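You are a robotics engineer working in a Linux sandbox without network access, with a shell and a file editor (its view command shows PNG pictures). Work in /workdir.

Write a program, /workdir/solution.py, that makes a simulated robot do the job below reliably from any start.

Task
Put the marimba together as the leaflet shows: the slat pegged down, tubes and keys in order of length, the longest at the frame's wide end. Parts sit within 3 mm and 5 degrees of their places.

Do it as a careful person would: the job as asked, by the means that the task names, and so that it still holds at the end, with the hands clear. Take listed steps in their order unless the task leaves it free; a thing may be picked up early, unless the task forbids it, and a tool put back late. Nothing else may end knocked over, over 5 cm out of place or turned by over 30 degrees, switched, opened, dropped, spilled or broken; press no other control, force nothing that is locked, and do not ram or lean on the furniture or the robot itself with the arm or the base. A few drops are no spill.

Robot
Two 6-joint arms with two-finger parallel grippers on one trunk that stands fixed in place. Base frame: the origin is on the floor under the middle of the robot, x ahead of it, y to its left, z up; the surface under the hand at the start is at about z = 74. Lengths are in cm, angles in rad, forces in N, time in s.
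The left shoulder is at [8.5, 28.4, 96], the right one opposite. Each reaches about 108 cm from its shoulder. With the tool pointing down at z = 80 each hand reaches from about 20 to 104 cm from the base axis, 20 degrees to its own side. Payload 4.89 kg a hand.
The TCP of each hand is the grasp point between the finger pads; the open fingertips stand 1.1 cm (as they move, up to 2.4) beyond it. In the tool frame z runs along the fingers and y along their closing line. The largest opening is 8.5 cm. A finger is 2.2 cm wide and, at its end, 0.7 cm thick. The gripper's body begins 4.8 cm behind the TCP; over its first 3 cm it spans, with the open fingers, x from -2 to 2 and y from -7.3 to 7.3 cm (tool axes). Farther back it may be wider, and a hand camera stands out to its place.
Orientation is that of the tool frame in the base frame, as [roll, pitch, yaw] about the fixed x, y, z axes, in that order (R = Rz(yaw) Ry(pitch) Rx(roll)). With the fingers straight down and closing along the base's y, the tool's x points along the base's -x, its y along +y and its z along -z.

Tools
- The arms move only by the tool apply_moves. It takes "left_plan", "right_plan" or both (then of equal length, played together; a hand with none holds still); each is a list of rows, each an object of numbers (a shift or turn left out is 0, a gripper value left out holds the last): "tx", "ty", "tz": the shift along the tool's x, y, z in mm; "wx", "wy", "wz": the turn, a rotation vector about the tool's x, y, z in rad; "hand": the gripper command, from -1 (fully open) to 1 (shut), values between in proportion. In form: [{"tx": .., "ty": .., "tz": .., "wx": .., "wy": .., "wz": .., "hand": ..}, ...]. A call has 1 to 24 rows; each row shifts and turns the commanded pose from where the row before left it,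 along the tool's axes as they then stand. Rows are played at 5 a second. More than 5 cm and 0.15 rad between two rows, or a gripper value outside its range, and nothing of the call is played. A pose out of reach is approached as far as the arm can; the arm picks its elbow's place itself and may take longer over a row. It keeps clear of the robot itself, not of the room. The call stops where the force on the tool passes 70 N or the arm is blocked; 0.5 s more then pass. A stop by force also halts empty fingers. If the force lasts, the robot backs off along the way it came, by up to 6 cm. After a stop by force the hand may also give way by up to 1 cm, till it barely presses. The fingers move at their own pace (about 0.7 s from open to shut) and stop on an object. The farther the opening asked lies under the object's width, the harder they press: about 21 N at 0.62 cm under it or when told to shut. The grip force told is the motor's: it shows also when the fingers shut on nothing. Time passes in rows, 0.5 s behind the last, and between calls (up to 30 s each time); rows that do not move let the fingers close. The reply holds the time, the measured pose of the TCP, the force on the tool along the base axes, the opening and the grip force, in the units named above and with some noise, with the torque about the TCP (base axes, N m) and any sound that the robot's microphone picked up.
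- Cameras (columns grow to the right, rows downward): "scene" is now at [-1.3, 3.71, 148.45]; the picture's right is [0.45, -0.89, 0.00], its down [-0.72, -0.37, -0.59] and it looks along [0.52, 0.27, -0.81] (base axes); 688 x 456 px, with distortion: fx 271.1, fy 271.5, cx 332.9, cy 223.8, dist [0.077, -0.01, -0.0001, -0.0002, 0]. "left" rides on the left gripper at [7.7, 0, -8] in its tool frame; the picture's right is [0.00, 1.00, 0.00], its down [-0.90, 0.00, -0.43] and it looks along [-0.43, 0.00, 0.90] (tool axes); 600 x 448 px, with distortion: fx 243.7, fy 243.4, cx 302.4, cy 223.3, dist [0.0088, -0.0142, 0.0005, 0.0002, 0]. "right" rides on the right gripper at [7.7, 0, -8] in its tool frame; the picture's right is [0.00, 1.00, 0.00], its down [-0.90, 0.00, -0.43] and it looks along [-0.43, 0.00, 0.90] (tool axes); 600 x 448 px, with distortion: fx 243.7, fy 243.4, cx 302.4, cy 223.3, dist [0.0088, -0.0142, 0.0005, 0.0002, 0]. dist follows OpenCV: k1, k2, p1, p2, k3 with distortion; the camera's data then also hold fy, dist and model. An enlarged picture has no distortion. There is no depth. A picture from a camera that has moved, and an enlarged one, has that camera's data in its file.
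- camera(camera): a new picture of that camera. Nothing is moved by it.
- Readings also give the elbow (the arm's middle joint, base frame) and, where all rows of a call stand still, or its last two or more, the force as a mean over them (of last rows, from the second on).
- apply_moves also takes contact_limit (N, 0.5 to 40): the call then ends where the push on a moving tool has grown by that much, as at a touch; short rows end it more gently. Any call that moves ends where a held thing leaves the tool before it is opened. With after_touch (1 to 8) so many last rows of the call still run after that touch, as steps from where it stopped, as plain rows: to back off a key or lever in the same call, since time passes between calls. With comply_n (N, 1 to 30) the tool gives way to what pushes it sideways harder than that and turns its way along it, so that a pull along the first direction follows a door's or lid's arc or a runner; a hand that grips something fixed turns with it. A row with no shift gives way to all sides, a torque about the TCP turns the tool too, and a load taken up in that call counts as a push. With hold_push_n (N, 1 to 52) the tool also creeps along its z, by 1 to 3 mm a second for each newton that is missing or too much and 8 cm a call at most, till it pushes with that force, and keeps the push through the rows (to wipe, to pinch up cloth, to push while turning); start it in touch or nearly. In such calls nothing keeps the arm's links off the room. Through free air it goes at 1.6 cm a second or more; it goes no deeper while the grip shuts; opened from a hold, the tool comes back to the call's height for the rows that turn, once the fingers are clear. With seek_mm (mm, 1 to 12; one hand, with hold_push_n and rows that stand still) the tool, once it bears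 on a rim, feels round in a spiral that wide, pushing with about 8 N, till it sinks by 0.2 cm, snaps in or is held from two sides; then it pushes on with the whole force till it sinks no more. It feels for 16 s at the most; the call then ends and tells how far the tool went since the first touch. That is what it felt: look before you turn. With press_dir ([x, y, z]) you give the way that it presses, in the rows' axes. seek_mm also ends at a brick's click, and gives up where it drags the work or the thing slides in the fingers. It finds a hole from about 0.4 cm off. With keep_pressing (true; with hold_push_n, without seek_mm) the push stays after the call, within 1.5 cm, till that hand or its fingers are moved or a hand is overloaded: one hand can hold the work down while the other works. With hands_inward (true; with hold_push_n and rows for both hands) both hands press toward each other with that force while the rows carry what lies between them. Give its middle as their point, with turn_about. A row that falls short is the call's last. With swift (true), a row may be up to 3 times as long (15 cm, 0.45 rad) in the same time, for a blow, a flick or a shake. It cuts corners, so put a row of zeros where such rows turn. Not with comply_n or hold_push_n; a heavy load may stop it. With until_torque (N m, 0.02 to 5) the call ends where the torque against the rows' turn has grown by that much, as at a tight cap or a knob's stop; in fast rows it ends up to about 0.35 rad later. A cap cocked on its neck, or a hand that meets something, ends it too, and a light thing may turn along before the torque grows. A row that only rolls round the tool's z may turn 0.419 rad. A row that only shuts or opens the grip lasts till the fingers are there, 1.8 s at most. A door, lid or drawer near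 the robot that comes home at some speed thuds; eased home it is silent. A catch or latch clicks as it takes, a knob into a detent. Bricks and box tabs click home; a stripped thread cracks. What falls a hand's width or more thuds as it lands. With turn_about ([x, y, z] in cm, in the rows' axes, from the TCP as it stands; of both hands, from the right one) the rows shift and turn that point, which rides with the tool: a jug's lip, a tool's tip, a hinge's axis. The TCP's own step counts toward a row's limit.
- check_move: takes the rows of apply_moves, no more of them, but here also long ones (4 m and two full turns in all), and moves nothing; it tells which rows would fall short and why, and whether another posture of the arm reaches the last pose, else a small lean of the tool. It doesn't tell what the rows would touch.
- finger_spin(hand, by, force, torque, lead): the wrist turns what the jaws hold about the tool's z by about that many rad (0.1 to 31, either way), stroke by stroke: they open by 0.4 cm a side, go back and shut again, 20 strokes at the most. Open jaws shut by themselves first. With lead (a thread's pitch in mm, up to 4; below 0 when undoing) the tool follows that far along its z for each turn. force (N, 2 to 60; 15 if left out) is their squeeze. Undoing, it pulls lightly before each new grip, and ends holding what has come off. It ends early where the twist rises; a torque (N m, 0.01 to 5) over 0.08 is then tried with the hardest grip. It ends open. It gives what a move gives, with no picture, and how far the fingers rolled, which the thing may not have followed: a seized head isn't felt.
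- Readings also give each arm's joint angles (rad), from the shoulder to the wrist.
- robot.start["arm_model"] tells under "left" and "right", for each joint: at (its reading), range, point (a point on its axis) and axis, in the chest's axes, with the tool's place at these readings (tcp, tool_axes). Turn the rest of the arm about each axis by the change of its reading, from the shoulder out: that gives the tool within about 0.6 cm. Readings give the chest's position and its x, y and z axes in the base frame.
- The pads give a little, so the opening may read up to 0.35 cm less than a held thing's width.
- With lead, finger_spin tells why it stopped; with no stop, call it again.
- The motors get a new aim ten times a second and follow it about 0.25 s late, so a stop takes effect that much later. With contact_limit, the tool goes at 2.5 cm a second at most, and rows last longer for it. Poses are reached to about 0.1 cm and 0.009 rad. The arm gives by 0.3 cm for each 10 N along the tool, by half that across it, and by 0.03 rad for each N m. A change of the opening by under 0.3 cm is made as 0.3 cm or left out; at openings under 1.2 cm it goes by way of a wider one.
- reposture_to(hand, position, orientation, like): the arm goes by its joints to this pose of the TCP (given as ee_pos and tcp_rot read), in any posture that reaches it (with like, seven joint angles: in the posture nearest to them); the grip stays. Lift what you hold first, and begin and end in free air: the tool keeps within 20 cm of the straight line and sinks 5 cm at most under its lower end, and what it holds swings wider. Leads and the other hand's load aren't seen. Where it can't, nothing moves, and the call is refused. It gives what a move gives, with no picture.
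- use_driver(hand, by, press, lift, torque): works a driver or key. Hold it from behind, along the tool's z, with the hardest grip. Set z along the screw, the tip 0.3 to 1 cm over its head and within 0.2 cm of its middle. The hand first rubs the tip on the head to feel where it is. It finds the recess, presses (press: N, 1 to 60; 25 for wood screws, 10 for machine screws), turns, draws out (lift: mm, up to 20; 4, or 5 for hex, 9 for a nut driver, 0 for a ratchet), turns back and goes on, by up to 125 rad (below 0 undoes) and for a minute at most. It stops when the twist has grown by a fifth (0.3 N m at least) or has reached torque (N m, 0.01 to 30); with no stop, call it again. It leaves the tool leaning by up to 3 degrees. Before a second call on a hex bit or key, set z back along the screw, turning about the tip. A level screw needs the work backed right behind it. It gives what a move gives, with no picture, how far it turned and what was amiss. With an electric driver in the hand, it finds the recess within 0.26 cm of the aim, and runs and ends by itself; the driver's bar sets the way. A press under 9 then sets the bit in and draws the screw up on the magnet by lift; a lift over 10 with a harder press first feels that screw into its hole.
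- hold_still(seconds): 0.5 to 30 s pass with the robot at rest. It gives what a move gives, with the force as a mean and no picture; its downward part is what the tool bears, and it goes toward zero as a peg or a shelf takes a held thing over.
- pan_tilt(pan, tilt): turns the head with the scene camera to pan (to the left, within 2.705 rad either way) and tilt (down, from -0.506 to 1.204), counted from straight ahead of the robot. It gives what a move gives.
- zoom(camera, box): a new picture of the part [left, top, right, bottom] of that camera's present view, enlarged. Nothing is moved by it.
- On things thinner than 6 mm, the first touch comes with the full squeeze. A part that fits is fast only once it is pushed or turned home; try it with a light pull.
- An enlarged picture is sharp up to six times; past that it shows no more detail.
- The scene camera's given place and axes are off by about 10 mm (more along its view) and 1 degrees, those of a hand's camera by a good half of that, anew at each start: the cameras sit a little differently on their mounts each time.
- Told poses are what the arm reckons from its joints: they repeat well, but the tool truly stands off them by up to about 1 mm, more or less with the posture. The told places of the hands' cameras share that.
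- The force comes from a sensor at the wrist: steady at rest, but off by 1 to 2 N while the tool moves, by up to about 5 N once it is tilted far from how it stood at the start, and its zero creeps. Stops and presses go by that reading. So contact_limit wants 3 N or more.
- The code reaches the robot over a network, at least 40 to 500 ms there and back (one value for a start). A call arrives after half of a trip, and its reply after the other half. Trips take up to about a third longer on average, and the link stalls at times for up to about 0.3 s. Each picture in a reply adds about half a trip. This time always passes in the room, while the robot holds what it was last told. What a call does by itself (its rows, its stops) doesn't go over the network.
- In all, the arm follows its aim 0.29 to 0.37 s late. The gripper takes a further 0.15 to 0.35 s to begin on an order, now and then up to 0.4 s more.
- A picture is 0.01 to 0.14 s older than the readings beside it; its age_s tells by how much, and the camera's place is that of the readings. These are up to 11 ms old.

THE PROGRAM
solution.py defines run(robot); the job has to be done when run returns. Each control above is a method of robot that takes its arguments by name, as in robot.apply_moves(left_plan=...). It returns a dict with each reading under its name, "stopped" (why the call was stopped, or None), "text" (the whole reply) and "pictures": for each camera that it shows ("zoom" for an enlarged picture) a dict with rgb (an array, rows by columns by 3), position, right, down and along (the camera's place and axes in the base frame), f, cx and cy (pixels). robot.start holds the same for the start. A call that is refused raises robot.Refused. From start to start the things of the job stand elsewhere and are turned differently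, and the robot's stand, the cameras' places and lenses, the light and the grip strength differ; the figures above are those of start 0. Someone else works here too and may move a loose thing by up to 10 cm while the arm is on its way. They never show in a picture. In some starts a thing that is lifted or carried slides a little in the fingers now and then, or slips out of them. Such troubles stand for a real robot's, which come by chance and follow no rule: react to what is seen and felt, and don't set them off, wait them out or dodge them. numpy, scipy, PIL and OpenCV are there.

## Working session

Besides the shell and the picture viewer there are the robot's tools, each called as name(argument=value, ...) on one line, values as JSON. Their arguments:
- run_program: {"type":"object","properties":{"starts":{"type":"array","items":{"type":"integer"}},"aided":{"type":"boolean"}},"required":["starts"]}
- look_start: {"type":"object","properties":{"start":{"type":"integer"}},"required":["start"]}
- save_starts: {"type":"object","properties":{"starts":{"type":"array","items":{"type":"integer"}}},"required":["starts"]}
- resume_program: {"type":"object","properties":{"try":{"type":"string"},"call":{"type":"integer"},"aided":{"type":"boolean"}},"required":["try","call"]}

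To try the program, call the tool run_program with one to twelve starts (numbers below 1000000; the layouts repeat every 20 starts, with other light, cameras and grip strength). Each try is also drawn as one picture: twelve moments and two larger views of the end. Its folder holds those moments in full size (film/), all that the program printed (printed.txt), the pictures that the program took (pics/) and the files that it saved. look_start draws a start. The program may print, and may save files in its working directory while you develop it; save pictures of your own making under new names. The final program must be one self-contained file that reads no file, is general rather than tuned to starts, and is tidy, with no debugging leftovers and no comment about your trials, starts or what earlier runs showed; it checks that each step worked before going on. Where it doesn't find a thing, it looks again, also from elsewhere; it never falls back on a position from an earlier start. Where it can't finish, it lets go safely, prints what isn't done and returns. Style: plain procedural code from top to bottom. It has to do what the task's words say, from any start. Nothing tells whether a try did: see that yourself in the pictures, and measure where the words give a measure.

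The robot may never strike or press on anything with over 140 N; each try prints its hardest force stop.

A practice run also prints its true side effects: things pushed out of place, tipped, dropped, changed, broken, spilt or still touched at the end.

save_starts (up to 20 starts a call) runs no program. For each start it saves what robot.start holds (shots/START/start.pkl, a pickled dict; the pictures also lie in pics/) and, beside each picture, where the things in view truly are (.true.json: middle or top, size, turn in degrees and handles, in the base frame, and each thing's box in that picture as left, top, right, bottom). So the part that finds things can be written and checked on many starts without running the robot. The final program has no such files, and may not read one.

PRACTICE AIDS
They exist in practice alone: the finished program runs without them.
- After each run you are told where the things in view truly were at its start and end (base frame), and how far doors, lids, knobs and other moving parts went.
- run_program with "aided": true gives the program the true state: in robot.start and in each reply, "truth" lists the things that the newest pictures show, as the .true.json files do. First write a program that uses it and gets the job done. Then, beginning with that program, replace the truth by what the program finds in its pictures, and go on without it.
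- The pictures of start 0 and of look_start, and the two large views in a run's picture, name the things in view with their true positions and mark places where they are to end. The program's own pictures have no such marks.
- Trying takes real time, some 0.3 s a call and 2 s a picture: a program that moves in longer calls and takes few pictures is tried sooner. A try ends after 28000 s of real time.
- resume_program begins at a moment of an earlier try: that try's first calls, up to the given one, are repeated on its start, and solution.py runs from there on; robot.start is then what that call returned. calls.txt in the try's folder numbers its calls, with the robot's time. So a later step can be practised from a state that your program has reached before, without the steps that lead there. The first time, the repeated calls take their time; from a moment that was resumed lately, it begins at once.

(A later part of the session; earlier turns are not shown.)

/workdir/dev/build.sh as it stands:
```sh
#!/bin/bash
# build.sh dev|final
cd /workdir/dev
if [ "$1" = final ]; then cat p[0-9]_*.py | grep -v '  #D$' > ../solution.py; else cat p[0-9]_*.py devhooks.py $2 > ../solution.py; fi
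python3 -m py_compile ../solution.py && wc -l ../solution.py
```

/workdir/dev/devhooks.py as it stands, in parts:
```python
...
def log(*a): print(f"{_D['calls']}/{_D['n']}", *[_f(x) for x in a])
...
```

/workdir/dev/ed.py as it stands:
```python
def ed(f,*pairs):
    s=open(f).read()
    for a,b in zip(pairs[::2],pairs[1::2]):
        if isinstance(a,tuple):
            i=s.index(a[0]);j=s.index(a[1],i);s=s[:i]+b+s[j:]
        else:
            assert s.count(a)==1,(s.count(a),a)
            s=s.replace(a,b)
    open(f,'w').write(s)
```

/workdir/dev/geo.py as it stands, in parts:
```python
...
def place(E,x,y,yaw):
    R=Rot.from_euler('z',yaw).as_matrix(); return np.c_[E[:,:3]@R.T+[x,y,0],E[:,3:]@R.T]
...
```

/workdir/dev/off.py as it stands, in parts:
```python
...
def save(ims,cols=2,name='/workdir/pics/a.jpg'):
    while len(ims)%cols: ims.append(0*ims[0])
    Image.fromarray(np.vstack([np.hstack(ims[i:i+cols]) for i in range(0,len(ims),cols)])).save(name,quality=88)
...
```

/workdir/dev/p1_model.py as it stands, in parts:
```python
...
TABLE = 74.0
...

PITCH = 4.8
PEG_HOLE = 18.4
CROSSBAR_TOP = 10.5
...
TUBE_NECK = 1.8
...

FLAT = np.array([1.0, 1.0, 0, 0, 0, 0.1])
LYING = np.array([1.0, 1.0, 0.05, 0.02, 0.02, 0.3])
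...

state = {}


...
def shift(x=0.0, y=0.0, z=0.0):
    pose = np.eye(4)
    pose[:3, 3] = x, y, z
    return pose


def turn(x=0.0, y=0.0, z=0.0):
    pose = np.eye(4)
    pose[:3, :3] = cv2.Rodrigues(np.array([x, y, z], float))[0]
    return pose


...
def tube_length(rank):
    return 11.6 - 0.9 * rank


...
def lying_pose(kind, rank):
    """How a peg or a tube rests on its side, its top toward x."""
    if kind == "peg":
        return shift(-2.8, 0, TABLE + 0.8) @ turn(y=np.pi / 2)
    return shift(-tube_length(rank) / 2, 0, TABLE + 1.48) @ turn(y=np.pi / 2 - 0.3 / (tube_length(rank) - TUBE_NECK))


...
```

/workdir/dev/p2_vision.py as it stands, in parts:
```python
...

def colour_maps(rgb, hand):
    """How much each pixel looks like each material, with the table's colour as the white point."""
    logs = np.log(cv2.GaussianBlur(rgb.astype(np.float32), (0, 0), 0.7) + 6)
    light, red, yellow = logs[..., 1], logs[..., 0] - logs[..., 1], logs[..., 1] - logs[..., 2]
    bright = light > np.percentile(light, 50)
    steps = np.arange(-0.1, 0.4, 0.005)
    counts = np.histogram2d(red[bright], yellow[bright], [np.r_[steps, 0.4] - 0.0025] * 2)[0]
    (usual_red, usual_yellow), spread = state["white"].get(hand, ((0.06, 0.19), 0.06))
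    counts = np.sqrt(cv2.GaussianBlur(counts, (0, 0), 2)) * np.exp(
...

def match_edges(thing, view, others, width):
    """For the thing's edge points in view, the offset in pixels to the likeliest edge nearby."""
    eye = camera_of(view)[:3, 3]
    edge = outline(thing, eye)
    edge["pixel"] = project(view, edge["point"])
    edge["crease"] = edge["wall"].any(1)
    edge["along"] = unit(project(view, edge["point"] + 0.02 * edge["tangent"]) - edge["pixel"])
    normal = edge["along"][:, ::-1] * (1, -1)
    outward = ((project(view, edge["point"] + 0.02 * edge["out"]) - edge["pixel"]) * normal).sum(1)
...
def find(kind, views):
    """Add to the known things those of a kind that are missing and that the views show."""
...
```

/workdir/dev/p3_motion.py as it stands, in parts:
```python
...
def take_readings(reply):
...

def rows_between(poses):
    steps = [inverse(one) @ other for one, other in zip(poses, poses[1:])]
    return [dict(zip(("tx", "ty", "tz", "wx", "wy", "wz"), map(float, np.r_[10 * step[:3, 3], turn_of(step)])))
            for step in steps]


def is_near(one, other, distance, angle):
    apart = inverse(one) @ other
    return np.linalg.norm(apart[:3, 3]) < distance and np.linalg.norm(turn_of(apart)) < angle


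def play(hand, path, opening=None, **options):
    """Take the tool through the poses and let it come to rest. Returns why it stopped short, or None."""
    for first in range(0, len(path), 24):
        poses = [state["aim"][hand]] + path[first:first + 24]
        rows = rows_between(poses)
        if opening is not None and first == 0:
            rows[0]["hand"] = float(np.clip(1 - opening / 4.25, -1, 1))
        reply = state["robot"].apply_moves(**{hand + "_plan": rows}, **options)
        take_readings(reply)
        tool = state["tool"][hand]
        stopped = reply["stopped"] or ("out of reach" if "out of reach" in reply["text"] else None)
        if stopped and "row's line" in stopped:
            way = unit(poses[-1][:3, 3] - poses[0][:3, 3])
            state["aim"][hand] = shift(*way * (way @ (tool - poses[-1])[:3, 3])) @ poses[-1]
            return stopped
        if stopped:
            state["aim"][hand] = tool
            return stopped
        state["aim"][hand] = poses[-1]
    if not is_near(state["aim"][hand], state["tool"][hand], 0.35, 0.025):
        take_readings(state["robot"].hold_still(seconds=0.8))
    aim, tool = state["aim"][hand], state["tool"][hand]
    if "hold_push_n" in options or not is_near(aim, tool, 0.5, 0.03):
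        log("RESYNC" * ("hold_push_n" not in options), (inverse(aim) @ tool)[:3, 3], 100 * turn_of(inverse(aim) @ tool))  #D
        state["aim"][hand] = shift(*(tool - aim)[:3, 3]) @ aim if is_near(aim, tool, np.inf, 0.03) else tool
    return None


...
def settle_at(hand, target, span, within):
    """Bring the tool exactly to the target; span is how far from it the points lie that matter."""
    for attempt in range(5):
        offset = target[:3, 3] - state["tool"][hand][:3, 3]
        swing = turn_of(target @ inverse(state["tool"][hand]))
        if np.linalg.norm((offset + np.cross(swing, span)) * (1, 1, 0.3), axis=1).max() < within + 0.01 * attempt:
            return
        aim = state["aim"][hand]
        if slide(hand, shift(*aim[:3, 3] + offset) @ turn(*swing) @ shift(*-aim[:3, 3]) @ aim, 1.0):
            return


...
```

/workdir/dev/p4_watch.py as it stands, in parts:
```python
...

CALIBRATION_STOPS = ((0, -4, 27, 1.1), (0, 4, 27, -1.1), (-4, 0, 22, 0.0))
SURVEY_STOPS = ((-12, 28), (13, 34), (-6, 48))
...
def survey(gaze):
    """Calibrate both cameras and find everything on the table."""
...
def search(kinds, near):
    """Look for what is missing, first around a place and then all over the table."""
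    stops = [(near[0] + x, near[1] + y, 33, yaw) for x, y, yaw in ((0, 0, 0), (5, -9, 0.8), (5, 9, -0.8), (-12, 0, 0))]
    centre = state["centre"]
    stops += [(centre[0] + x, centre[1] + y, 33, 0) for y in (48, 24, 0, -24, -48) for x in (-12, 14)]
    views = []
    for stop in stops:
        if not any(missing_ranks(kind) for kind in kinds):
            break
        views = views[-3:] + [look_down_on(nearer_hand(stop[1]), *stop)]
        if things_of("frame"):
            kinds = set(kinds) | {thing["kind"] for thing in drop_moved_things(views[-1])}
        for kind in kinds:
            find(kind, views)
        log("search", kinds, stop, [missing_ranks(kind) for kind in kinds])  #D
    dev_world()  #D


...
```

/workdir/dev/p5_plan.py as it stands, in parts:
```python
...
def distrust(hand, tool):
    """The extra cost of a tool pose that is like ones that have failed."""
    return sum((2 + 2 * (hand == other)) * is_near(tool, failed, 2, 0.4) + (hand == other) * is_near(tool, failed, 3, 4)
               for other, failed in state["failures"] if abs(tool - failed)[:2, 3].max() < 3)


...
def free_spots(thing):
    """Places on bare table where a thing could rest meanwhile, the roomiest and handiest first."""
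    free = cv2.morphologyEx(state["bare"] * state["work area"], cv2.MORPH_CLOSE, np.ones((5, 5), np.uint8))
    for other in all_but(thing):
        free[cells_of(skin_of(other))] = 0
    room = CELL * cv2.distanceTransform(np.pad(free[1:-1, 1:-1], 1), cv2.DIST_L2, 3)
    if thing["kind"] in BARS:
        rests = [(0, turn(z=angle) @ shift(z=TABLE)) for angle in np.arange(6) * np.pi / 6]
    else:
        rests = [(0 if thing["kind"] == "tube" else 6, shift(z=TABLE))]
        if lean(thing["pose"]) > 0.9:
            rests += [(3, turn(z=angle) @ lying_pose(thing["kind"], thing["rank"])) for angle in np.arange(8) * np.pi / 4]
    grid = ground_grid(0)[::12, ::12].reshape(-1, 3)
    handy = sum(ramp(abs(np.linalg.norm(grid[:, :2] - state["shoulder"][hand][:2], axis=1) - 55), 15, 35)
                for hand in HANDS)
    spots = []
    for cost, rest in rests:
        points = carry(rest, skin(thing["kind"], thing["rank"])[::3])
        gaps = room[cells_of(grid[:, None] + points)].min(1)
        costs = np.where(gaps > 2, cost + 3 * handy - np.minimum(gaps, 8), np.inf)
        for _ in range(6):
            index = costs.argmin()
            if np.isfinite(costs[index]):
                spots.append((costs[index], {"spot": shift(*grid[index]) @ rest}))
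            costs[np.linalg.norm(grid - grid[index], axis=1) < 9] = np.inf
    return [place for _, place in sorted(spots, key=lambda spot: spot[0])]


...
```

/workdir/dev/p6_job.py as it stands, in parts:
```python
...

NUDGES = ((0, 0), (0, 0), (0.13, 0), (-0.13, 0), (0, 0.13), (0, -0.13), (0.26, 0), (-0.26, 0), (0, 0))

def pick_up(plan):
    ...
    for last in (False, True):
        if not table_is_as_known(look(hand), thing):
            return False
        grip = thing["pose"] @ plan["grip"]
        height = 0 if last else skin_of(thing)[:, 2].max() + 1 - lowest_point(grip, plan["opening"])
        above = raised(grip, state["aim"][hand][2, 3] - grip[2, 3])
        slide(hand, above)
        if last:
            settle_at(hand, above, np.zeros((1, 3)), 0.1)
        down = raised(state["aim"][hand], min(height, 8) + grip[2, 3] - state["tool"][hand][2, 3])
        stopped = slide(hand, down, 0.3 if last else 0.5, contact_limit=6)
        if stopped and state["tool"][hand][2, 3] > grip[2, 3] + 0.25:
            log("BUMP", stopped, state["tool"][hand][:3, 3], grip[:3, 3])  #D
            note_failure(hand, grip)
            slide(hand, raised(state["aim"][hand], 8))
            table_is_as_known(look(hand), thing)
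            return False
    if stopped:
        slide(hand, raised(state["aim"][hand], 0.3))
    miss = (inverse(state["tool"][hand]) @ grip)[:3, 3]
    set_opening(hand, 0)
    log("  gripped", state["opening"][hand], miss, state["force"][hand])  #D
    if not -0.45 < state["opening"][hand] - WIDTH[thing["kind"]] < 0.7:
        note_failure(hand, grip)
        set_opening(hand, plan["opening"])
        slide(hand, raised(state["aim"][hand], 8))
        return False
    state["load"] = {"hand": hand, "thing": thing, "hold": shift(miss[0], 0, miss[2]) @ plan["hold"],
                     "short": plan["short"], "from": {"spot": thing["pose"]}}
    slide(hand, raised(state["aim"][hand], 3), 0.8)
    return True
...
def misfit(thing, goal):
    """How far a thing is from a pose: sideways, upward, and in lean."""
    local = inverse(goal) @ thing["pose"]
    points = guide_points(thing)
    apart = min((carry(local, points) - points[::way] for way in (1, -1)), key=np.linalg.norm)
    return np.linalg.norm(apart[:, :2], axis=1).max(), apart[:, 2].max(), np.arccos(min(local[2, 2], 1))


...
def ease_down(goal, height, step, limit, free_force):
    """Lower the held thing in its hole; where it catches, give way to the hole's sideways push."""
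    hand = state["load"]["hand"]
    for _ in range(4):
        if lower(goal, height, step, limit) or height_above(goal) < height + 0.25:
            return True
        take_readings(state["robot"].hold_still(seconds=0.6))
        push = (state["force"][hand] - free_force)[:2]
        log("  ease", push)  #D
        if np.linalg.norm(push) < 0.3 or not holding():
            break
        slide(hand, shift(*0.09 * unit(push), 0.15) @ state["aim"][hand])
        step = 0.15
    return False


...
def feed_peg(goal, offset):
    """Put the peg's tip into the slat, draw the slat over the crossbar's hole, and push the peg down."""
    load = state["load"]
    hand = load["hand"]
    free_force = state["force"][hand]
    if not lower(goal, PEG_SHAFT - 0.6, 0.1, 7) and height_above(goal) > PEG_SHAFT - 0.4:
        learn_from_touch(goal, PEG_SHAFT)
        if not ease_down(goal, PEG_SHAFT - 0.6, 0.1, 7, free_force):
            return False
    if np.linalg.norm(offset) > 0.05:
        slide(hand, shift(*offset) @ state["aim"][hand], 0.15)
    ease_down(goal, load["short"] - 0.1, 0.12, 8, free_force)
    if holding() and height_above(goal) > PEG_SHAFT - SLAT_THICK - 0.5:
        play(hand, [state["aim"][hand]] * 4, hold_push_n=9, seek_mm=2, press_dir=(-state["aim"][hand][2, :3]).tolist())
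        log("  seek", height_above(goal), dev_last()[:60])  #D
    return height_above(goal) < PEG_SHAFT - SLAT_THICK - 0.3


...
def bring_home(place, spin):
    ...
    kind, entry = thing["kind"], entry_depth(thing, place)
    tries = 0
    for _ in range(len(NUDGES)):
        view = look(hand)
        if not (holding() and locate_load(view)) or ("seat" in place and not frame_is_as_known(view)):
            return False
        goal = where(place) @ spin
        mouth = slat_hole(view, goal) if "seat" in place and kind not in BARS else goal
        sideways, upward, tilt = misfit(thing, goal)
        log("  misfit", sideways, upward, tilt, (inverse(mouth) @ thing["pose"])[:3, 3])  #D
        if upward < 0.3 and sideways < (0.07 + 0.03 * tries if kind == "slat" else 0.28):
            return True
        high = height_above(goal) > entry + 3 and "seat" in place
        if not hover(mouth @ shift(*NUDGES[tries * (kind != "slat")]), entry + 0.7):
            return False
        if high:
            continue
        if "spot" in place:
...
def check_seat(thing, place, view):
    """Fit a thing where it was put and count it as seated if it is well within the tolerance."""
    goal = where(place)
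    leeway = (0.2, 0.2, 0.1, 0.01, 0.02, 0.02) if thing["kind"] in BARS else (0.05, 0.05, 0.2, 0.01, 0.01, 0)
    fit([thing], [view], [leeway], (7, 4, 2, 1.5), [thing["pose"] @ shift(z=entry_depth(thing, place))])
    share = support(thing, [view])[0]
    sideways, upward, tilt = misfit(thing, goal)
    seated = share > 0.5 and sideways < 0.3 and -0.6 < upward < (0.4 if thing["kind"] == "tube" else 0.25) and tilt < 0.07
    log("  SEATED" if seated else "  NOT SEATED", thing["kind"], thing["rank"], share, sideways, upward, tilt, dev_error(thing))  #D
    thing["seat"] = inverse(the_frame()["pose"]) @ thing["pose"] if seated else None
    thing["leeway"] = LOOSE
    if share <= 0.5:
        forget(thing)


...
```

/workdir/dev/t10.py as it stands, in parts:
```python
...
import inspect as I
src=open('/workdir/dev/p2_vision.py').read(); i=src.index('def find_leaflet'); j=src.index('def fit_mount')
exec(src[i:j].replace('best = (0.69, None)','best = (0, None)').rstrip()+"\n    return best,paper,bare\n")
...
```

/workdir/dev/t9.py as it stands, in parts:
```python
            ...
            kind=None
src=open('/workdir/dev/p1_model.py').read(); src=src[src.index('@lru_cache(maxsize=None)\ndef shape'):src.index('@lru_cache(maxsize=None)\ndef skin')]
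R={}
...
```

```bash
cd /workdir/dev; python3 - <<'E'
from ed import ed
import re
def within(f,name,old,new):
    s=open(f).read(); i=s.index('def '+name+'('); j=s.find('\n\n\n',i); j=len(s) if j<0 else j
    open(f,'w').write(s[:i]+re.sub(r'\b'+old+r'\b',new,s[i:j])+s[j:])
within('p2_vision.py','colour_maps','steps','tints')
within('p2_vision.py','match_edges','steps','offsets')
within('p2_vision.py','match_edges','line','probe')
within('p3_motion.py','rows_between','steps','moves')
within('p3_motion.py','rows_between','step','move')
within('p3_motion.py','settle_at','attempt','tries')
ed('p1_model.py',
'''PITCH = 4.8
''','''# The kit's measures; heights are counted from the table.
PITCH = 4.8
''',
'''FLAT = np.array''','''# Leeways: how far a fit may shift and turn a thing, by the way that it rests.
FLAT = np.array''',
'''state = {}
''','''# What is known of the robot and the table; filled by set_up and survey.
state = {}
''',
'''    return shift(-tube_length(rank) / 2, 0, TABLE + 1.48) @ turn(y=np.pi / 2 - 0.3 / (tube_length(rank) - TUBE_NECK))
''','''    length = tube_length(rank)
    return shift(-length / 2, 0, TABLE + 1.48) @ turn(y=np.pi / 2 - 0.3 / (length - TUBE_NECK))
''')
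ed('p3_motion.py',
'''        if stopped:
            state["aim"][hand] = tool
            return stopped
''','''        if stopped:
            state["aim"][hand] = tool
            if "left the tool" in stopped:
                pause(0.8)
            return stopped
''',
'''        take_readings(state["robot"].hold_still(seconds=0.8))
''','''        pause(0.8)
''',
'''def rows_between(''','''def pause(seconds):
    """Let the arm and the fingers come to rest, and read them again."""
    take_readings(state["robot"].hold_still(seconds=seconds))


def rows_between(''')
ed('p4_watch.py',
'''CALIBRATION_STOPS =''','''# Where the hands look from, relative to the frame: (x, y, height, yaw) and (x, y outward).
CALIBRATION_STOPS =''',
'''    stops = [(near[0] + x, near[1] + y, 33, yaw) for x, y, yaw in ((0, 0, 0), (5, -9, 0.8), (5, 9, -0.8), (-12, 0, 0))]
    centre = state["centre"]
''','''    centre = state["centre"]
    stops = [(near[0] + x, near[1] + y, 33, yaw)
             for x, y, yaw in ((0, 0, 0), (5, -9, 0.8), (5, 9, -0.8), (-12, 0, 0))]
''')
ed('p5_plan.py',
'''    return sum((2 + 2 * (hand == other)) * is_near(tool, failed, 2, 0.4) + (hand == other) * is_near(tool, failed, 3, 4)
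''','''    return sum((2 + 2 * (hand == other)) * is_near(tool, failed, 2, 0.4)
               + (hand == other) * is_near(tool, failed, 3, np.inf)
''',
'''            rests += [(3, turn(z=angle) @ lying_pose(thing["kind"], thing["rank"])) for angle in np.arange(8) * np.pi / 4]
''','''            lying = lying_pose(thing["kind"], thing["rank"])
            rests += [(3, turn(z=angle) @ lying) for angle in np.arange(8) * np.pi / 4]
''')
ed('p6_job.py',
'''NUDGES =''','''# Sideways offsets for one try after the other at a hole or a pair of pins.
NUDGES =''',
'''        play(hand, [state["aim"][hand]] * 4, hold_push_n=9, seek_mm=2, press_dir=(-state["aim"][hand][2, :3]).tolist())
''','''        aim = state["aim"][hand]
        play(hand, [aim] * 4, hold_push_n=9, seek_mm=2, press_dir=(-aim[2, :3]).tolist())
''',
'''        take_readings(state["robot"].hold_still(seconds=0.6))
''','''        pause(0.6)
''',
'''        sideways, upward, tilt = misfit(thing, goal)
        log("  misfit", sideways, upward, tilt, ''','''        sideways, upward, _ = misfit(thing, goal)
        log("  misfit", sideways, upward, _, ''',
'''    seated = share > 0.5 and sideways < 0.3 and -0.6 < upward < (0.4 if thing["kind"] == "tube" else 0.25) and tilt < 0.07
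''','''    highest = 0.4 if thing["kind"] == "tube" else 0.25
    seated = share > 0.5 and sideways < 0.3 and -0.6 < upward < highest and tilt < 0.07
''')
E
./build.sh final; python3 lint.py; grep -ah "SEATED" ../runs/017_*/printed.txt | awk '{k=$3; if($2=="NOT")print; else {n[k]++; if($5<s[k]||!(k in s)||s[k]=="")s[k]=$5; if($6>a[k])a[k]=$6; if($7>u[k])u[k]=$7; if($7<d[k])d[k]=$7; if($8>t[k])t[k]=$8}} END{for(k in n)print k,n[k],s[k],a[k],d[k],u[k],t[k]}'; grep -n "#" ../solution.py | grep -v -- "-----"
```

```text
1756 ../solution.py
undefined set()
[]
slat 20 0.91 0.13 -0.02 0.02 
key 140 0.80 0.14  0.25 0.02
tube 140 0.79 0.21 -0.28 0.27 0.02
peg 40 0.86 0.07 -0.08 0.09 
19:# The kit's measures; heights are counted from the table.
41:# Leeways: how far a fit may shift and turn a thing, by the way that it rests.
46:# What is known of the robot and the table; filled by set_up and survey.
1022:# Where the hands look from, relative to the frame: (x, y, height, yaw) and (x, y outward).
1335:# Sideways offsets for one try after the other at a hole or a pair of pins.
```

```bash
cd /workdir/dev; grep -aH "SEATED key" ../runs/01[567]_*/printed.txt | sed 's/..\/runs\///; s/\/printed.txt//' | sort -k7 -n -r | head -14; echo;  grep -aH "SEATED tube" ../runs/01[567]_*/printed.txt | sed 's/..\/runs\///; s/\/printed.txt//' | sort -k7 -g -r | head -4;  grep -aH "SEATED tube" ../runs/01[567]_*/printed.txt | sed 's/..\/runs\///; s/\/printed.txt//' | sort -k6 -g -r | head -4
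```

```text
017_start19:491/105   SEATED key 4 0.82 0.09 0.25 0.01 err[0.03 0.04 0.17]
017_start22:564/112   SEATED key 3 0.94 0.10 0.22 0.01 err[-0.07 -0.08 0.09]
017_start22:562/111   SEATED key 6 0.90 0.04 0.20 0.01 
017_start22:534/106   SEATED key 5 0.91 0.07 0.20 0.01 err[-0.04 -0.10 0.10]
016_start8:428/89   SEATED key 3 0.90 0.06 0.20 0.01 err[0.00 0.01 0.11]
016_start11:575/112   SEATED key 3 0.93 0.08 0.20 0.02 err[0.01 0.04 0.04]
015_start4:443/90   SEATED key 2 0.82 0.09 0.20 0.01 err[0.11 -0.01 0.11]
015_start4:355/74   SEATED key 0 0.83 0.09 0.20 0.01 err[0.04 -0.03 0.12]
017_start22:564/112   SEATED key 1 0.94 0.09 0.19 0.01 err[0.01 -0.10 0.10]
017_start22:409/82   SEATED key 1 0.92 0.09 0.19 0.01 err[-0.06 -0.07 0.12]
015_start6:558/112   SEATED key 1 0.89 0.12 0.19 0.01 err[0.02 0.06 0.09]
015_start4:561/114   SEATED key 5 0.89 0.06 0.19 0.01 err[0.13 -0.06 0.07]
017_start33:541/107   SEATED key 6 0.89 0.09 0.18 0.02 
017_start22:502/101   SEATED key 4 0.94 0.07 0.18 0.01 err[0.00 -0.10 0.07]

017_start19:348/74   SEATED tube 5 0.89 0.11 0.27 0.00 err[-0.07 -0.17 0.37]
015_start0:315/57   SEATED tube 2 0.87 0.04 0.25 0.01 err[0.02 0.13 -0.22]
015_start0:425/78   SEATED tube 3 0.91 0.06 0.22 0.01 err[0.08 0.09 -0.16]
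016_start11:392/76   SEATED tube 2 0.84 0.06 0.20 0.01 err[-0.04 -0.09 0.21]
015_start0:279/52   NOT SEATED tube 2 0.92 0.04 0.28 0.01 err[0.08 0.22 -0.26]
015_start0:425/78   NOT SEATED tube 2 0.87 0.02 0.30 0.02 err[0.14 0.08 -0.27]
015_start0:450/84   SEATED tube 1 0.87 0.27 0.00 0.01 err[-0.10 0.11 0.06]
016_start12:364/72   SEATED tube 0 0.90 0.23 -0.07 0.01 err[0.13 0.13 -0.11]
```

```bash
cd /workdir/dev; python3 - <<'E'
from ed import ed
ed('p6_job.py','''    highest = 0.4 if thing["kind"] == "tube" else 0.25
''','''    highest = {"tube": 0.4, "key": 0.35}.get(thing["kind"], 0.25)
''','''count it as seated if it is well within the tolerance."""''','''count it as seated if the picture shows it in its place."""''')
E
./build.sh final; python3 lint.py; grep -c "log(\|dev_" ../solution.py
```

```text
1756 ../solution.py
undefined set()
[]
1
```

run_program(starts=[1040,2221,343,584,765,906,1127,1311,1453,1677,1888,2009])

```text
start 1040: the simulator could not run this start; take another

start 2221: the simulator could not run this start; take another

start 343: the simulator could not run this start; take another

start 584: the simulator could not run this start; take another

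start 765: the program ran to its end; ended at 1474 s after 561 calls; force stops 0; side effects: none; picture: runs/018_start765/film.png
truly, at the start (base frame, cm): marimba frame middle [55.8, 13.1, 81.7], turned -88.0 degrees; tube slat middle [37.0, 14.8, 74.4], turned -103.0 degrees; slat peg middle [44.3, -18.6, 76.3], turned -88.0 degrees; slat peg middle [59.4, -32.5, 76.1], turned 130.0 degrees; longest bamboo tube middle [35.2, -18.2, 79.8], turned 125.0 degrees; longest marimba key middle [54.7, 47.8, 74.5], turned 1.0 degrees; second longest bamboo tube middle [35.4, 58.2, 79.3], turned -22.0 degrees; second longest marimba key middle [42.4, 47.7, 74.5], turned 7.0 degrees; third longest bamboo tube middle [44.2, -12.5, 78.9], turned -94.0 degrees; third longest marimba key middle [74.6, 50.7, 74.5], turned 103.0 degrees; middle bamboo tube middle [35.8, 39.0, 78.4], turned -159.0 degrees; middle marimba key middle [57.3, -18.6, 74.5], turned 11.0 degrees; third shortest bamboo tube middle [38.5, -35.1, 78.0], turned -35.0 degrees; third shortest marimba key middle [48.9, 50.0, 74.5], turned -1.0 degrees; second shortest bamboo tube middle [32.6, 51.7, 77.5], turned -93.0 degrees; second shortest marimba key middle [66.1, -21.2, 74.5], turned -180.0 degrees
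truly, at the end (base frame, cm): marimba frame middle [55.7, 13.1, 81.7], turned -88.0 degrees; tube slat middle [55.7, 13.1, 84.9], turned -88.0 degrees; slat peg middle [55.0, 31.5, 84.9], turned -27.0 degrees; slat peg middle [56.5, -5.3, 84.9], turned 127.0 degrees; longest bamboo tube middle [55.1, 27.5, 81.4], turned 91.0 degrees; longest marimba key middle [55.0, 27.4, 88.2], turned -88.0 degrees; second longest bamboo tube middle [55.3, 22.6, 81.8], turned -159.0 degrees; second longest marimba key middle [55.4, 22.7, 88.2], turned -88.0 degrees; third longest bamboo tube middle [55.5, 17.8, 82.3], turned -46.0 degrees; third longest marimba key middle [55.5, 17.9, 88.2], turned 93.0 degrees; middle bamboo tube middle [55.8, 13.0, 82.7], turned 122.0 degrees; middle marimba key middle [55.8, 13.1, 88.2], turned 93.0 degrees; third shortest bamboo tube middle [55.9, 8.2, 83.2], turned 42.0 degrees; third shortest marimba key middle [55.9, 8.3, 88.2], turned -87.0 degrees; second shortest bamboo tube middle [56.2, 3.4, 83.6], turned 158.0 degrees; second shortest marimba key middle [56.1, 3.5, 88.2], turned 92.0 degrees
The marimba is put together.

start 906: the simulator could not run this start; take another

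start 1127: the program ran to its end; ended at 1415 s after 573 calls; force stops 0; side effects: none; picture: runs/018_start1127/film.png
truly, at the start (base frame, cm): marimba frame middle [61.8, 20.1, 81.7], turned -74.0 degrees; tube slat middle [41.5, 22.5, 74.4], turned -93.0 degrees; slat peg middle [45.3, -15.9, 76.1], turned -95.0 degrees; slat peg middle [58.0, -32.8, 76.1], turned -13.0 degrees; longest bamboo tube middle [42.3, -6.8, 79.8], turned 49.0 degrees; longest marimba key middle [61.0, 54.5, 74.5], turned 0.0 degrees; second longest marimba key middle [48.6, 59.8, 74.5], turned 179.0 degrees; third longest bamboo tube middle [49.0, -5.8, 78.9], turned -158.0 degrees; third longest marimba key middle [79.6, 54.4, 74.5], turned 94.0 degrees; middle bamboo tube middle [36.4, 48.7, 78.4], turned -99.0 degrees; middle marimba key middle [62.0, -12.3, 74.5], turned -4.0 degrees; third shortest bamboo tube middle [41.1, -20.8, 78.0], turned 177.0 degrees; third shortest marimba key middle [54.9, 57.1, 74.5], turned 177.0 degrees; second shortest bamboo tube middle [41.9, 60.8, 77.5], turned -42.0 degrees; second shortest marimba key middle [70.5, -14.7, 74.5], turned 11.0 degrees; shortest bamboo tube middle [37.8, -13.0, 77.1], turned -91.0 degrees
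truly, at the end (base frame, cm): marimba frame middle [61.8, 20.1, 81.7], turned -74.0 degrees; tube slat middle [61.9, 20.2, 84.9], turned -74.0 degrees; slat peg middle [56.9, 37.9, 84.9], turned 49.0 degrees; slat peg middle [66.8, 2.4, 84.9], turned 4.0 degrees; longest bamboo tube middle [58.0, 34.0, 81.4], turned 20.0 degrees; longest marimba key middle [58.0, 34.0, 88.2], turned -74.0 degrees; second longest bamboo tube middle [59.4, 29.4, 81.8], turned -104.0 degrees; second longest marimba key middle [59.3, 29.4, 88.2], turned 105.0 degrees; third longest bamboo tube middle [60.7, 24.7, 82.3], turned 157.0 degrees; third longest marimba key middle [60.5, 24.7, 88.2], turned 105.0 degrees; middle bamboo tube middle [61.9, 20.2, 82.7], turned 172.0 degrees; middle marimba key middle [61.8, 20.1, 88.2], turned 106.0 degrees; third shortest bamboo tube middle [63.3, 15.6, 83.2], turned 172.0 degrees; third shortest marimba key middle [63.1, 15.5, 88.2], turned 106.0 degrees; second shortest bamboo tube middle [64.6, 10.9, 83.6], turned -131.0 degrees; second shortest marimba key middle [64.4, 10.8, 88.2], turned -74.0 degrees
The marimba is put together.

start 1311: the program ran to its end; ended at 1379 s after 559 calls; force stops 0; side effects: none; picture: runs/018_start1311/film.png
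truly, at the start (base frame, cm): marimba frame middle [56.4, 13.9, 81.7], turned -85.0 degrees; tube slat middle [38.2, 13.9, 74.4], turned -92.0 degrees; slat peg middle [48.0, -25.8, 76.3], turned -78.0 degrees; slat peg middle [37.6, -32.2, 74.8], turned -76.0 degrees; longest bamboo tube middle [43.7, -15.2, 79.8], turned 9.0 degrees; longest marimba key middle [60.6, 52.1, 74.5], turned 176.0 degrees; second longest bamboo tube middle [40.7, 66.5, 79.3], turned 172.0 degrees; second longest marimba key middle [49.1, 51.5, 74.5], turned 1.0 degrees; third longest bamboo tube middle [49.6, -13.0, 78.9], turned 173.0 degrees; third longest marimba key middle [72.4, 46.4, 74.5], turned 47.0 degrees; middle bamboo tube middle [39.8, 38.3, 78.4], turned -23.0 degrees; middle marimba key middle [61.6, -18.2, 74.5], turned 2.0 degrees; third shortest bamboo tube middle [42.0, -22.3, 78.0], turned -156.0 degrees; third shortest marimba key middle [54.1, 49.1, 74.5], turned 0.0 degrees; second shortest bamboo tube middle [40.4, 46.2, 77.5], turned -31.0 degrees; second shortest marimba key middle [77.2, -9.2, 74.5], turned 84.0 degrees
truly, at the end (base frame, cm): marimba frame middle [56.4, 13.9, 81.7], turned -85.0 degrees; tube slat middle [56.5, 13.8, 84.9], turned -85.0 degrees; slat peg middle [55.0, 32.2, 84.9], turned -52.0 degrees; slat peg middle [58.0, -4.5, 84.9], turned -29.0 degrees; longest bamboo tube middle [55.5, 28.2, 81.4], turned -32.0 degrees; longest marimba key middle [55.3, 28.2, 88.2], turned -86.0 degrees; second longest bamboo tube middle [55.8, 23.3, 81.8], turned 23.0 degrees; second longest marimba key middle [55.7, 23.4, 88.2], turned -86.0 degrees; third longest bamboo tube middle [56.2, 18.5, 82.3], turned -137.0 degrees; third longest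 marimba key middle [56.1, 18.6, 88.2], turned 95.0 degrees; middle bamboo tube middle [56.5, 13.7, 82.7], turned -92.0 degrees; middle marimba key middle [56.4, 13.9, 88.2], turned 95.0 degrees; third shortest bamboo tube middle [57.0, 8.9, 83.2], turned -107.0 degrees; third shortest marimba key middle [56.8, 9.0, 88.2], turned -85.0 degrees; second shortest bamboo tube middle [57.3, 4.1, 83.6], turned 2.0 degrees; second shortest marimba key middle [57.2, 4.3, 88.2], turned 95.0 degrees
The marimba is put together.

start 1453: the simulator could not run this start; take another

start 1677: the program ran to its end; ended at 1411 s after 383 calls; force stops 0; side effects: none; picture: runs/018_start1677/film.png
truly, at the start (base frame, cm): marimba frame middle [60.4, 15.2, 81.7], turned -86.0 degrees; tube slat middle [44.3, 15.8, 74.4], turned -95.0 degrees; slat peg middle [45.0, -9.4, 76.1], turned 6.0 degrees; slat peg middle [39.6, -29.2, 74.8], turned 89.0 degrees; longest bamboo tube middle [38.1, -10.1, 79.8], turned 91.0 degrees; longest marimba key middle [60.8, 51.2, 74.5], turned 5.0 degrees; second longest bamboo tube middle [38.7, 62.6, 79.3], turned -30.0 degrees; second longest marimba key middle [47.0, 50.8, 74.5], turned 4.0 degrees; third longest bamboo tube middle [49.8, -9.8, 78.9], turned 10.0 degrees; third longest marimba key middle [86.3, 36.6, 74.5], turned 84.0 degrees; middle bamboo tube middle [39.1, 41.2, 78.4], turned -98.0 degrees; middle marimba key middle [62.1, -22.6, 74.5], turned 0.0 degrees; third shortest bamboo tube middle [39.4, -25.2, 78.0], turned -120.0 degrees; third shortest marimba key middle [53.4, 48.6, 74.5], turned -8.0 degrees; second shortest bamboo tube middle [40.7, 52.6, 77.5], turned -81.0 degrees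; second shortest marimba key middle [74.2, -16.1, 74.5], turned 6.0 degrees
truly, at the end (base frame, cm): marimba frame middle [60.4, 15.2, 81.7], turned -86.0 degrees; tube slat middle [60.5, 15.2, 84.9], turned 94.0 degrees; slat peg middle [59.3, 33.6, 84.9], turned -169.0 degrees; slat peg middle [63.9, -3.1, 77.3], turned 124.0 degrees; longest bamboo tube middle [38.1, -10.1, 79.8], turned 91.0 degrees; longest marimba key middle [60.8, 51.2, 74.5], turned 5.0 degrees; third longest bamboo tube middle [49.8, -9.8, 78.9], turned 10.0 degrees; third longest marimba key middle [86.3, 36.6, 74.5], turned 84.0 degrees; middle marimba key middle [62.1, -22.6, 74.5], turned 0.0 degrees; third shortest bamboo tube middle [39.4, -25.2, 78.0], turned -120.0 degrees; third shortest marimba key middle [53.4, 48.6, 74.5], turned -8.0 degrees; second shortest marimba key middle [74.2, -16.1, 74.5], turned 6.0 degrees; shortest bamboo tube middle [45.0, -17.2, 77.1], turned 172.0 degrees; shortest marimba key middle [57.2, -19.8, 74.5], turned 1.0 degrees
Stopped: the peg at the narrow end cannot be brought to its place
Not done: the peg at the narrow end, tube 1, tube 2, tube 3, tube 4, tube 5, tube 6, tube 7, key 1, key 2, key 3, key 4, key 5, key 6, key 7

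start 1888: the program ran to its end; ended at 1280 s after 507 calls; force stops 0; side effects: none; picture: runs/018_start1888/film.png
truly, at the start (base frame, cm): marimba frame middle [55.9, 25.9, 81.7], turned -96.0 degrees; tube slat middle [37.9, 27.3, 74.4], turned -94.0 degrees; slat peg middle [49.4, -8.5, 76.3], turned -93.0 degrees; slat peg middle [44.1, -14.3, 76.1], turned 171.0 degrees; longest bamboo tube middle [39.9, -0.2, 79.8], turned -108.0 degrees; longest marimba key middle [61.0, 61.6, 74.5], turned -7.0 degrees; second longest bamboo tube middle [32.3, 62.4, 79.3], turned -144.0 degrees; second longest marimba key middle [47.4, 61.3, 74.5], turned -8.0 degrees; third longest bamboo tube middle [51.0, 1.2, 78.9], turned 17.0 degrees; third longest marimba key middle [75.3, 60.6, 74.5], turned 2.0 degrees; middle bamboo tube middle [40.9, 52.3, 78.4], turned -74.0 degrees; middle marimba key middle [62.1, -9.7, 74.5], turned 8.0 degrees; third shortest bamboo tube middle [47.0, -21.3, 78.0], turned 112.0 degrees; third shortest marimba key middle [54.0, 58.7, 74.5], turned -2.0 degrees; second shortest bamboo tube middle [38.9, 63.3, 77.5], turned -77.0 degrees; second shortest marimba key middle [72.7, -13.6, 74.5], turned 23.0 degrees
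truly, at the end (base frame, cm): marimba frame middle [55.9, 25.9, 81.7], turned -96.0 degrees; tube slat middle [55.9, 26.0, 84.9], turned -96.0 degrees; slat peg middle [57.9, 44.2, 84.9], turned -130.0 degrees; slat peg middle [53.9, 7.7, 84.9], turned -120.0 degrees; longest bamboo tube middle [57.6, 40.3, 81.4], turned 7.0 degrees; longest marimba key middle [57.5, 40.3, 88.2], turned -96.0 degrees; second longest bamboo tube middle [56.9, 35.5, 81.8], turned -120.0 degrees; second longest marimba key middle [56.9, 35.5, 88.2], turned -96.0 degrees; third longest bamboo tube middle [56.5, 30.7, 82.3], turned 176.0 degrees; third longest marimba key middle [56.4, 30.8, 88.2], turned -96.0 degrees; middle bamboo tube middle [55.9, 26.0, 82.7], turned -48.0 degrees; middle marimba key middle [55.8, 25.9, 88.2], turned 84.0 degrees; third shortest bamboo tube middle [55.3, 21.2, 83.2], turned 150.0 degrees; third shortest marimba key middle [55.3, 21.1, 88.2], turned 84.0 degrees; second shortest bamboo tube middle [54.9, 16.4, 83.6], turned 156.0 degrees; second shortest marimba key middle [54.8, 16.4, 88.2], turned 84.0 degrees
The marimba is put together.

start 2009: the simulator could not run this start; take another
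```

```bash
cd /workdir; grep -n "log(\|dev_" solution.py; ls runs | grep 018; df -h /workdir | tail -1; free -g | head -2; R=runs/018_start1677; ls $R $R/pics | head -20; sed -n 100,150p $R/calls.txt | cut -c1-200
```

```text
343:    logs = np.log(cv2.GaussianBlur(rgb.astype(np.float32), (0, 0), 0.7) + 6)
018_start1040
018_start1127
018_start1311
018_start1453
018_start1677
018_start1888
018_start2009
018_start2221
018_start343
018_start584
018_start765
018_start906
/dev/vda        252G  5.0G   77G   7% /
               total        used        free      shared  buff/cache   available
Mem:               3           0           3           0           0           3
runs/018_start1677:
calls.txt
film
film.png
pics
printed.txt
solution.py

runs/018_start1677/pics:
000_left.json
000_left.png
000_right.json
000_right.png
000_scene.json
000_scene.png
004_left.json
004_left.png
007_left.json
007_left.png
010_left.json
100 262.3 s apply_moves
101 264.6 s apply_moves
102 269.9 s apply_moves
103 271.7 s hold_still
104 274.2 s apply_moves
105 277.4 s apply_moves
106 282.1 s apply_moves
107 282.6 s camera
108 288.5 s apply_moves
109 289.0 s camera
110 298.3 s apply_moves
111 298.8 s camera
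112 304.7 s apply_moves
113 305.4 s camera
114 313.4 s apply_moves
115 319.9 s apply_moves
116 320.4 s camera
117 329.7 s apply_moves
118 335.2 s apply_moves
119 335.7 s camera
120 344.9 s apply_moves
121 348.2 s apply_moves
122 348.8 s camera
123 356.4 s apply_moves
124 356.9 s camera
125 364.7 s apply_moves
126 365.2 s camera
127 372.4 s apply_moves
128 373.0 s camera
129 385.0 s apply_moves
130 390.8 s apply_moves
131 391.4 s camera
132 397.3 s apply_moves
133 397.8 s camera
134 406.1 s apply_moves
135 411.8 s apply_moves
136 412.3 s camera
137 421.3 s apply_moves
138 426.8 s apply_moves
139 427.3 s camera
140 436.4 s apply_moves
141 439.9 s apply_moves
142 440.4 s camera
143 447.8 s apply_moves
144 448.4 s camera
145 456.2 s apply_moves
146 456.8 s camera
147 464.2 s apply_moves
148 464.9 s camera
149 477.0 s apply_moves
150 482.7 s apply_moves
```

```bash
cd /workdir; R=runs/018_start1677; sed -n 55,108p $R/calls.txt | awk '{printf "%s:%s%s ", $1,$2,substr($4,1,1)}'; echo; ls $R/pics | grep png | sed -n 18,36p | tr '\n' ' '; ls -la runs/018_start1040 runs/018_start2009; cat runs/018_start1040/printed.txt 2>/dev/null | tail -3; cat $R/pics/004_left.json
```

```text
55:144.1a 56:147.2a 57:147.7c 58:154.0a 59:155.9a 60:161.3a 61:161.8c 62:169.1a 63:172.1a 64:172.6c 65:174.6a 66:178.5a 67:179.1c 68:181.1a 69:182.8a 70:184.5a 71:187.6a 72:190.2a 73:192.5a 74:198.5a 75:202.0a 76:202.7c 77:204.9a 78:208.7a 79:210.3a 80:212.1a 81:213.8a 82:214.4c 83:216.6a 84:218.3a 85:220.0a 86:224.1a 87:229.2a 88:232.1a 89:235.2a 90:235.7c 91:240.7a 92:246.0a 93:246.6c 94:248.6a 95:252.6a 96:253.2c 97:255.2a 98:256.9a 99:260.0a 100:262.3a 101:264.6a 102:269.9a 103:271.7h 104:274.2a 105:277.4a 106:282.1a 107:282.6c 108:288.5a 
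044_right.png 048_right.png 058_right.png 063_right.png 070_right.png 074_right.png 079_left.png 083_left.png 087_left.png 098_left.png 105_left.png 114_left.png 118_right.png 121_right.png 134_right.png 136_right.png 139_right.png 142_right.png 145_left.png runs/018_start1040:
total 96
drwxr-xr-x  4 agent agent  4096 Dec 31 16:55 .
drwxr-xr-x 61 agent agent  4096 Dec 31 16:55 ..
drwxr-xr-x  2 agent agent  4096 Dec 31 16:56 .link
drwxr-xr-x  2 agent agent  4096 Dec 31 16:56 pics
-rw-r--r--  1 agent agent     0 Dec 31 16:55 printed.txt
-rw-r--r--  1 agent agent 79725 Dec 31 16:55 solution.py

runs/018_start2009:
total 96
drwxr-xr-x  4 agent agent  4096 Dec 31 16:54 .
drwxr-xr-x 61 agent agent  4096 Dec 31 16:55 ..
drwxr-xr-x  2 agent agent  4096 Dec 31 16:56 .link
drwxr-xr-x  2 agent agent  4096 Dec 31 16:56 pics
-rw-r--r--  1 agent agent     0 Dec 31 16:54 printed.txt
-rw-r--r--  1 agent agent 79725 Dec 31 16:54 solution.py
{"position": [40.59, 17.76, 114.96], "right": [-0.0002, 1.0, 0.0012], "down": [0.9026, -0.0003, 0.4304], "along": [0.4304, 0.0012, -0.9026], "f": 243.7, "cx": 302.4, "cy": 223.3, "fy": 243.4, "dist": [0.0088, -0.0142, 0.0005, 0.0002, 0], "model": "radial", "age_s": 0.045}
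```

```bash
cd /workdir; R=runs/018_start1677; ls runs/018_start1040/pics | wc -l; nproc; python3 - <<'E'
from PIL import Image
R='/workdir/runs/018_start1677/pics/'
ims=[Image.open(R+n+'.png').convert('RGB') for n in ('118_right','121_right','134_right','136_right')]
o=Image.new('RGB',(1200,896))
for i,m in enumerate(ims): o.paste(m.crop((150,100,450,324)).resize((600,448),Image.BICUBIC) if i<3 else m,(600*(i%2),448*(i//2)))
o.save('/workdir/pics/a.jpg',quality=90)
E
```

```text
34
2
```

View /workdir/pics/a.jpg

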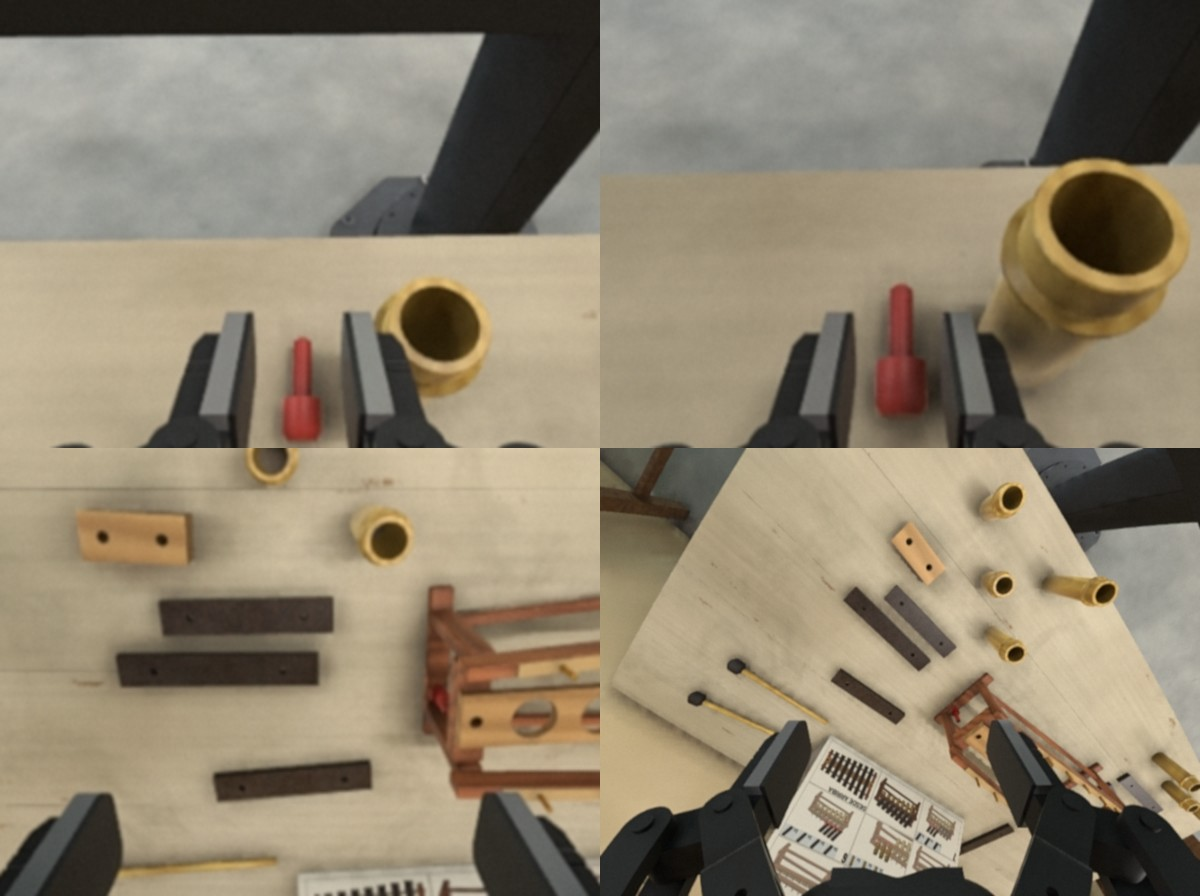

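```bash
cd /workdir; cp solution.py dev/final_v1.py; cat > solution.py <<'E'
def run(robot):
    s = robot.start
    print(s["stopped"]); print([l for l in s["text"].splitlines() if "right" in l or "sound" in l][:9])
    r = robot.zoom(camera="right", box=[220, 200, 380, 320])
    print([(t["name"], t["centre"], t.get("size")) for t in r["truth"] if "peg" in t["name"]])
E
```

```text
(no output)
```

resume_program(try="018_start1677", call=102, aided=true)

```text
start 1677: the program ran to its end; ended at 270 s after 1 calls; force stops 0; side effects: none; picture: runs/019_start1677/film.png
truly, at the start (base frame, cm): marimba frame middle [60.4, 15.2, 81.7], turned -86.0 degrees; tube slat middle [44.3, 15.8, 74.4], turned -95.0 degrees; slat peg middle [45.0, -9.4, 76.1], turned 6.0 degrees; slat peg middle [39.6, -29.2, 74.8], turned 89.0 degrees; longest bamboo tube middle [38.1, -10.1, 79.8], turned 91.0 degrees; longest marimba key middle [60.8, 51.2, 74.5], turned 5.0 degrees; second longest bamboo tube middle [38.7, 62.6, 79.3], turned -30.0 degrees; second longest marimba key middle [47.0, 50.8, 74.5], turned 4.0 degrees; third longest bamboo tube middle [49.8, -9.8, 78.9], turned 10.0 degrees; third longest marimba key middle [86.3, 36.6, 74.5], turned 84.0 degrees; middle bamboo tube middle [39.1, 41.2, 78.4], turned -98.0 degrees; middle marimba key middle [62.1, -22.6, 74.5], turned 0.0 degrees; third shortest bamboo tube middle [39.4, -25.2, 78.0], turned -120.0 degrees; third shortest marimba key middle [53.4, 48.6, 74.5], turned -8.0 degrees; second shortest bamboo tube middle [40.7, 52.6, 77.5], turned -81.0 degrees; second shortest marimba key middle [74.2, -16.1, 74.5], turned 6.0 degrees
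truly, at the end (base frame, cm): marimba frame middle [60.4, 15.2, 81.7], turned -86.0 degrees; tube slat middle [60.5, 15.2, 84.9], turned 94.0 degrees; slat peg middle [59.3, 33.6, 84.9], turned -169.0 degrees; slat peg middle [64.0, -3.1, 77.3], turned 124.0 degrees; longest bamboo tube middle [38.1, -10.1, 79.8], turned 91.0 degrees; longest marimba key middle [60.8, 51.2, 74.5], turned 5.0 degrees; second longest bamboo tube middle [38.7, 62.6, 79.3], turned -30.0 degrees; second longest marimba key middle [47.0, 50.8, 74.5], turned 4.0 degrees; third longest bamboo tube middle [49.8, -9.8, 78.9], turned 10.0 degrees; third longest marimba key middle [86.3, 36.6, 74.5], turned 84.0 degrees; middle bamboo tube middle [39.1, 41.2, 78.4], turned -98.0 degrees; middle marimba key middle [62.1, -22.6, 74.5], turned 0.0 degrees; third shortest bamboo tube middle [39.4, -25.2, 78.0], turned -120.0 degrees; third shortest marimba key middle [53.4, 48.6, 74.5], turned -8.0 degrees; second shortest bamboo tube middle [40.7, 52.6, 77.5], turned -81.0 degrees; second shortest marimba key middle [74.2, -16.1, 74.5], turned 6.0 degrees
stopped in row 22 (right hand): the held thing left the tool; the commanded pose is now the measured one
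['right_ee_pos: [53.27, -15.22, 96.54]', 'right_tcp_rot: [-3.14, -0.037, -2.21]', 'right_force: [0.7, -1.1, -0.6]', 'right_ft_torque: [0.14, 0.09, 0.04]', 'right_opening: 0.0', 'right_grip_force: 26.4', 'right_joint angles: [0.278, 0.19, 0.0, 1.82, 1.983, 1.593, -0.654]', 'right_elbow: [13.59, -39.1, 137.68]', "right joints allow a turn about the tool's z of: [3.665, -2.269]"]
[('slat peg', [59.3, 33.6, 84.9], [1.6, 1.6, 4.2]), ('slat peg', [63.8, -2.9, 77.3], [1.6, 1.6, 4.2])]
```

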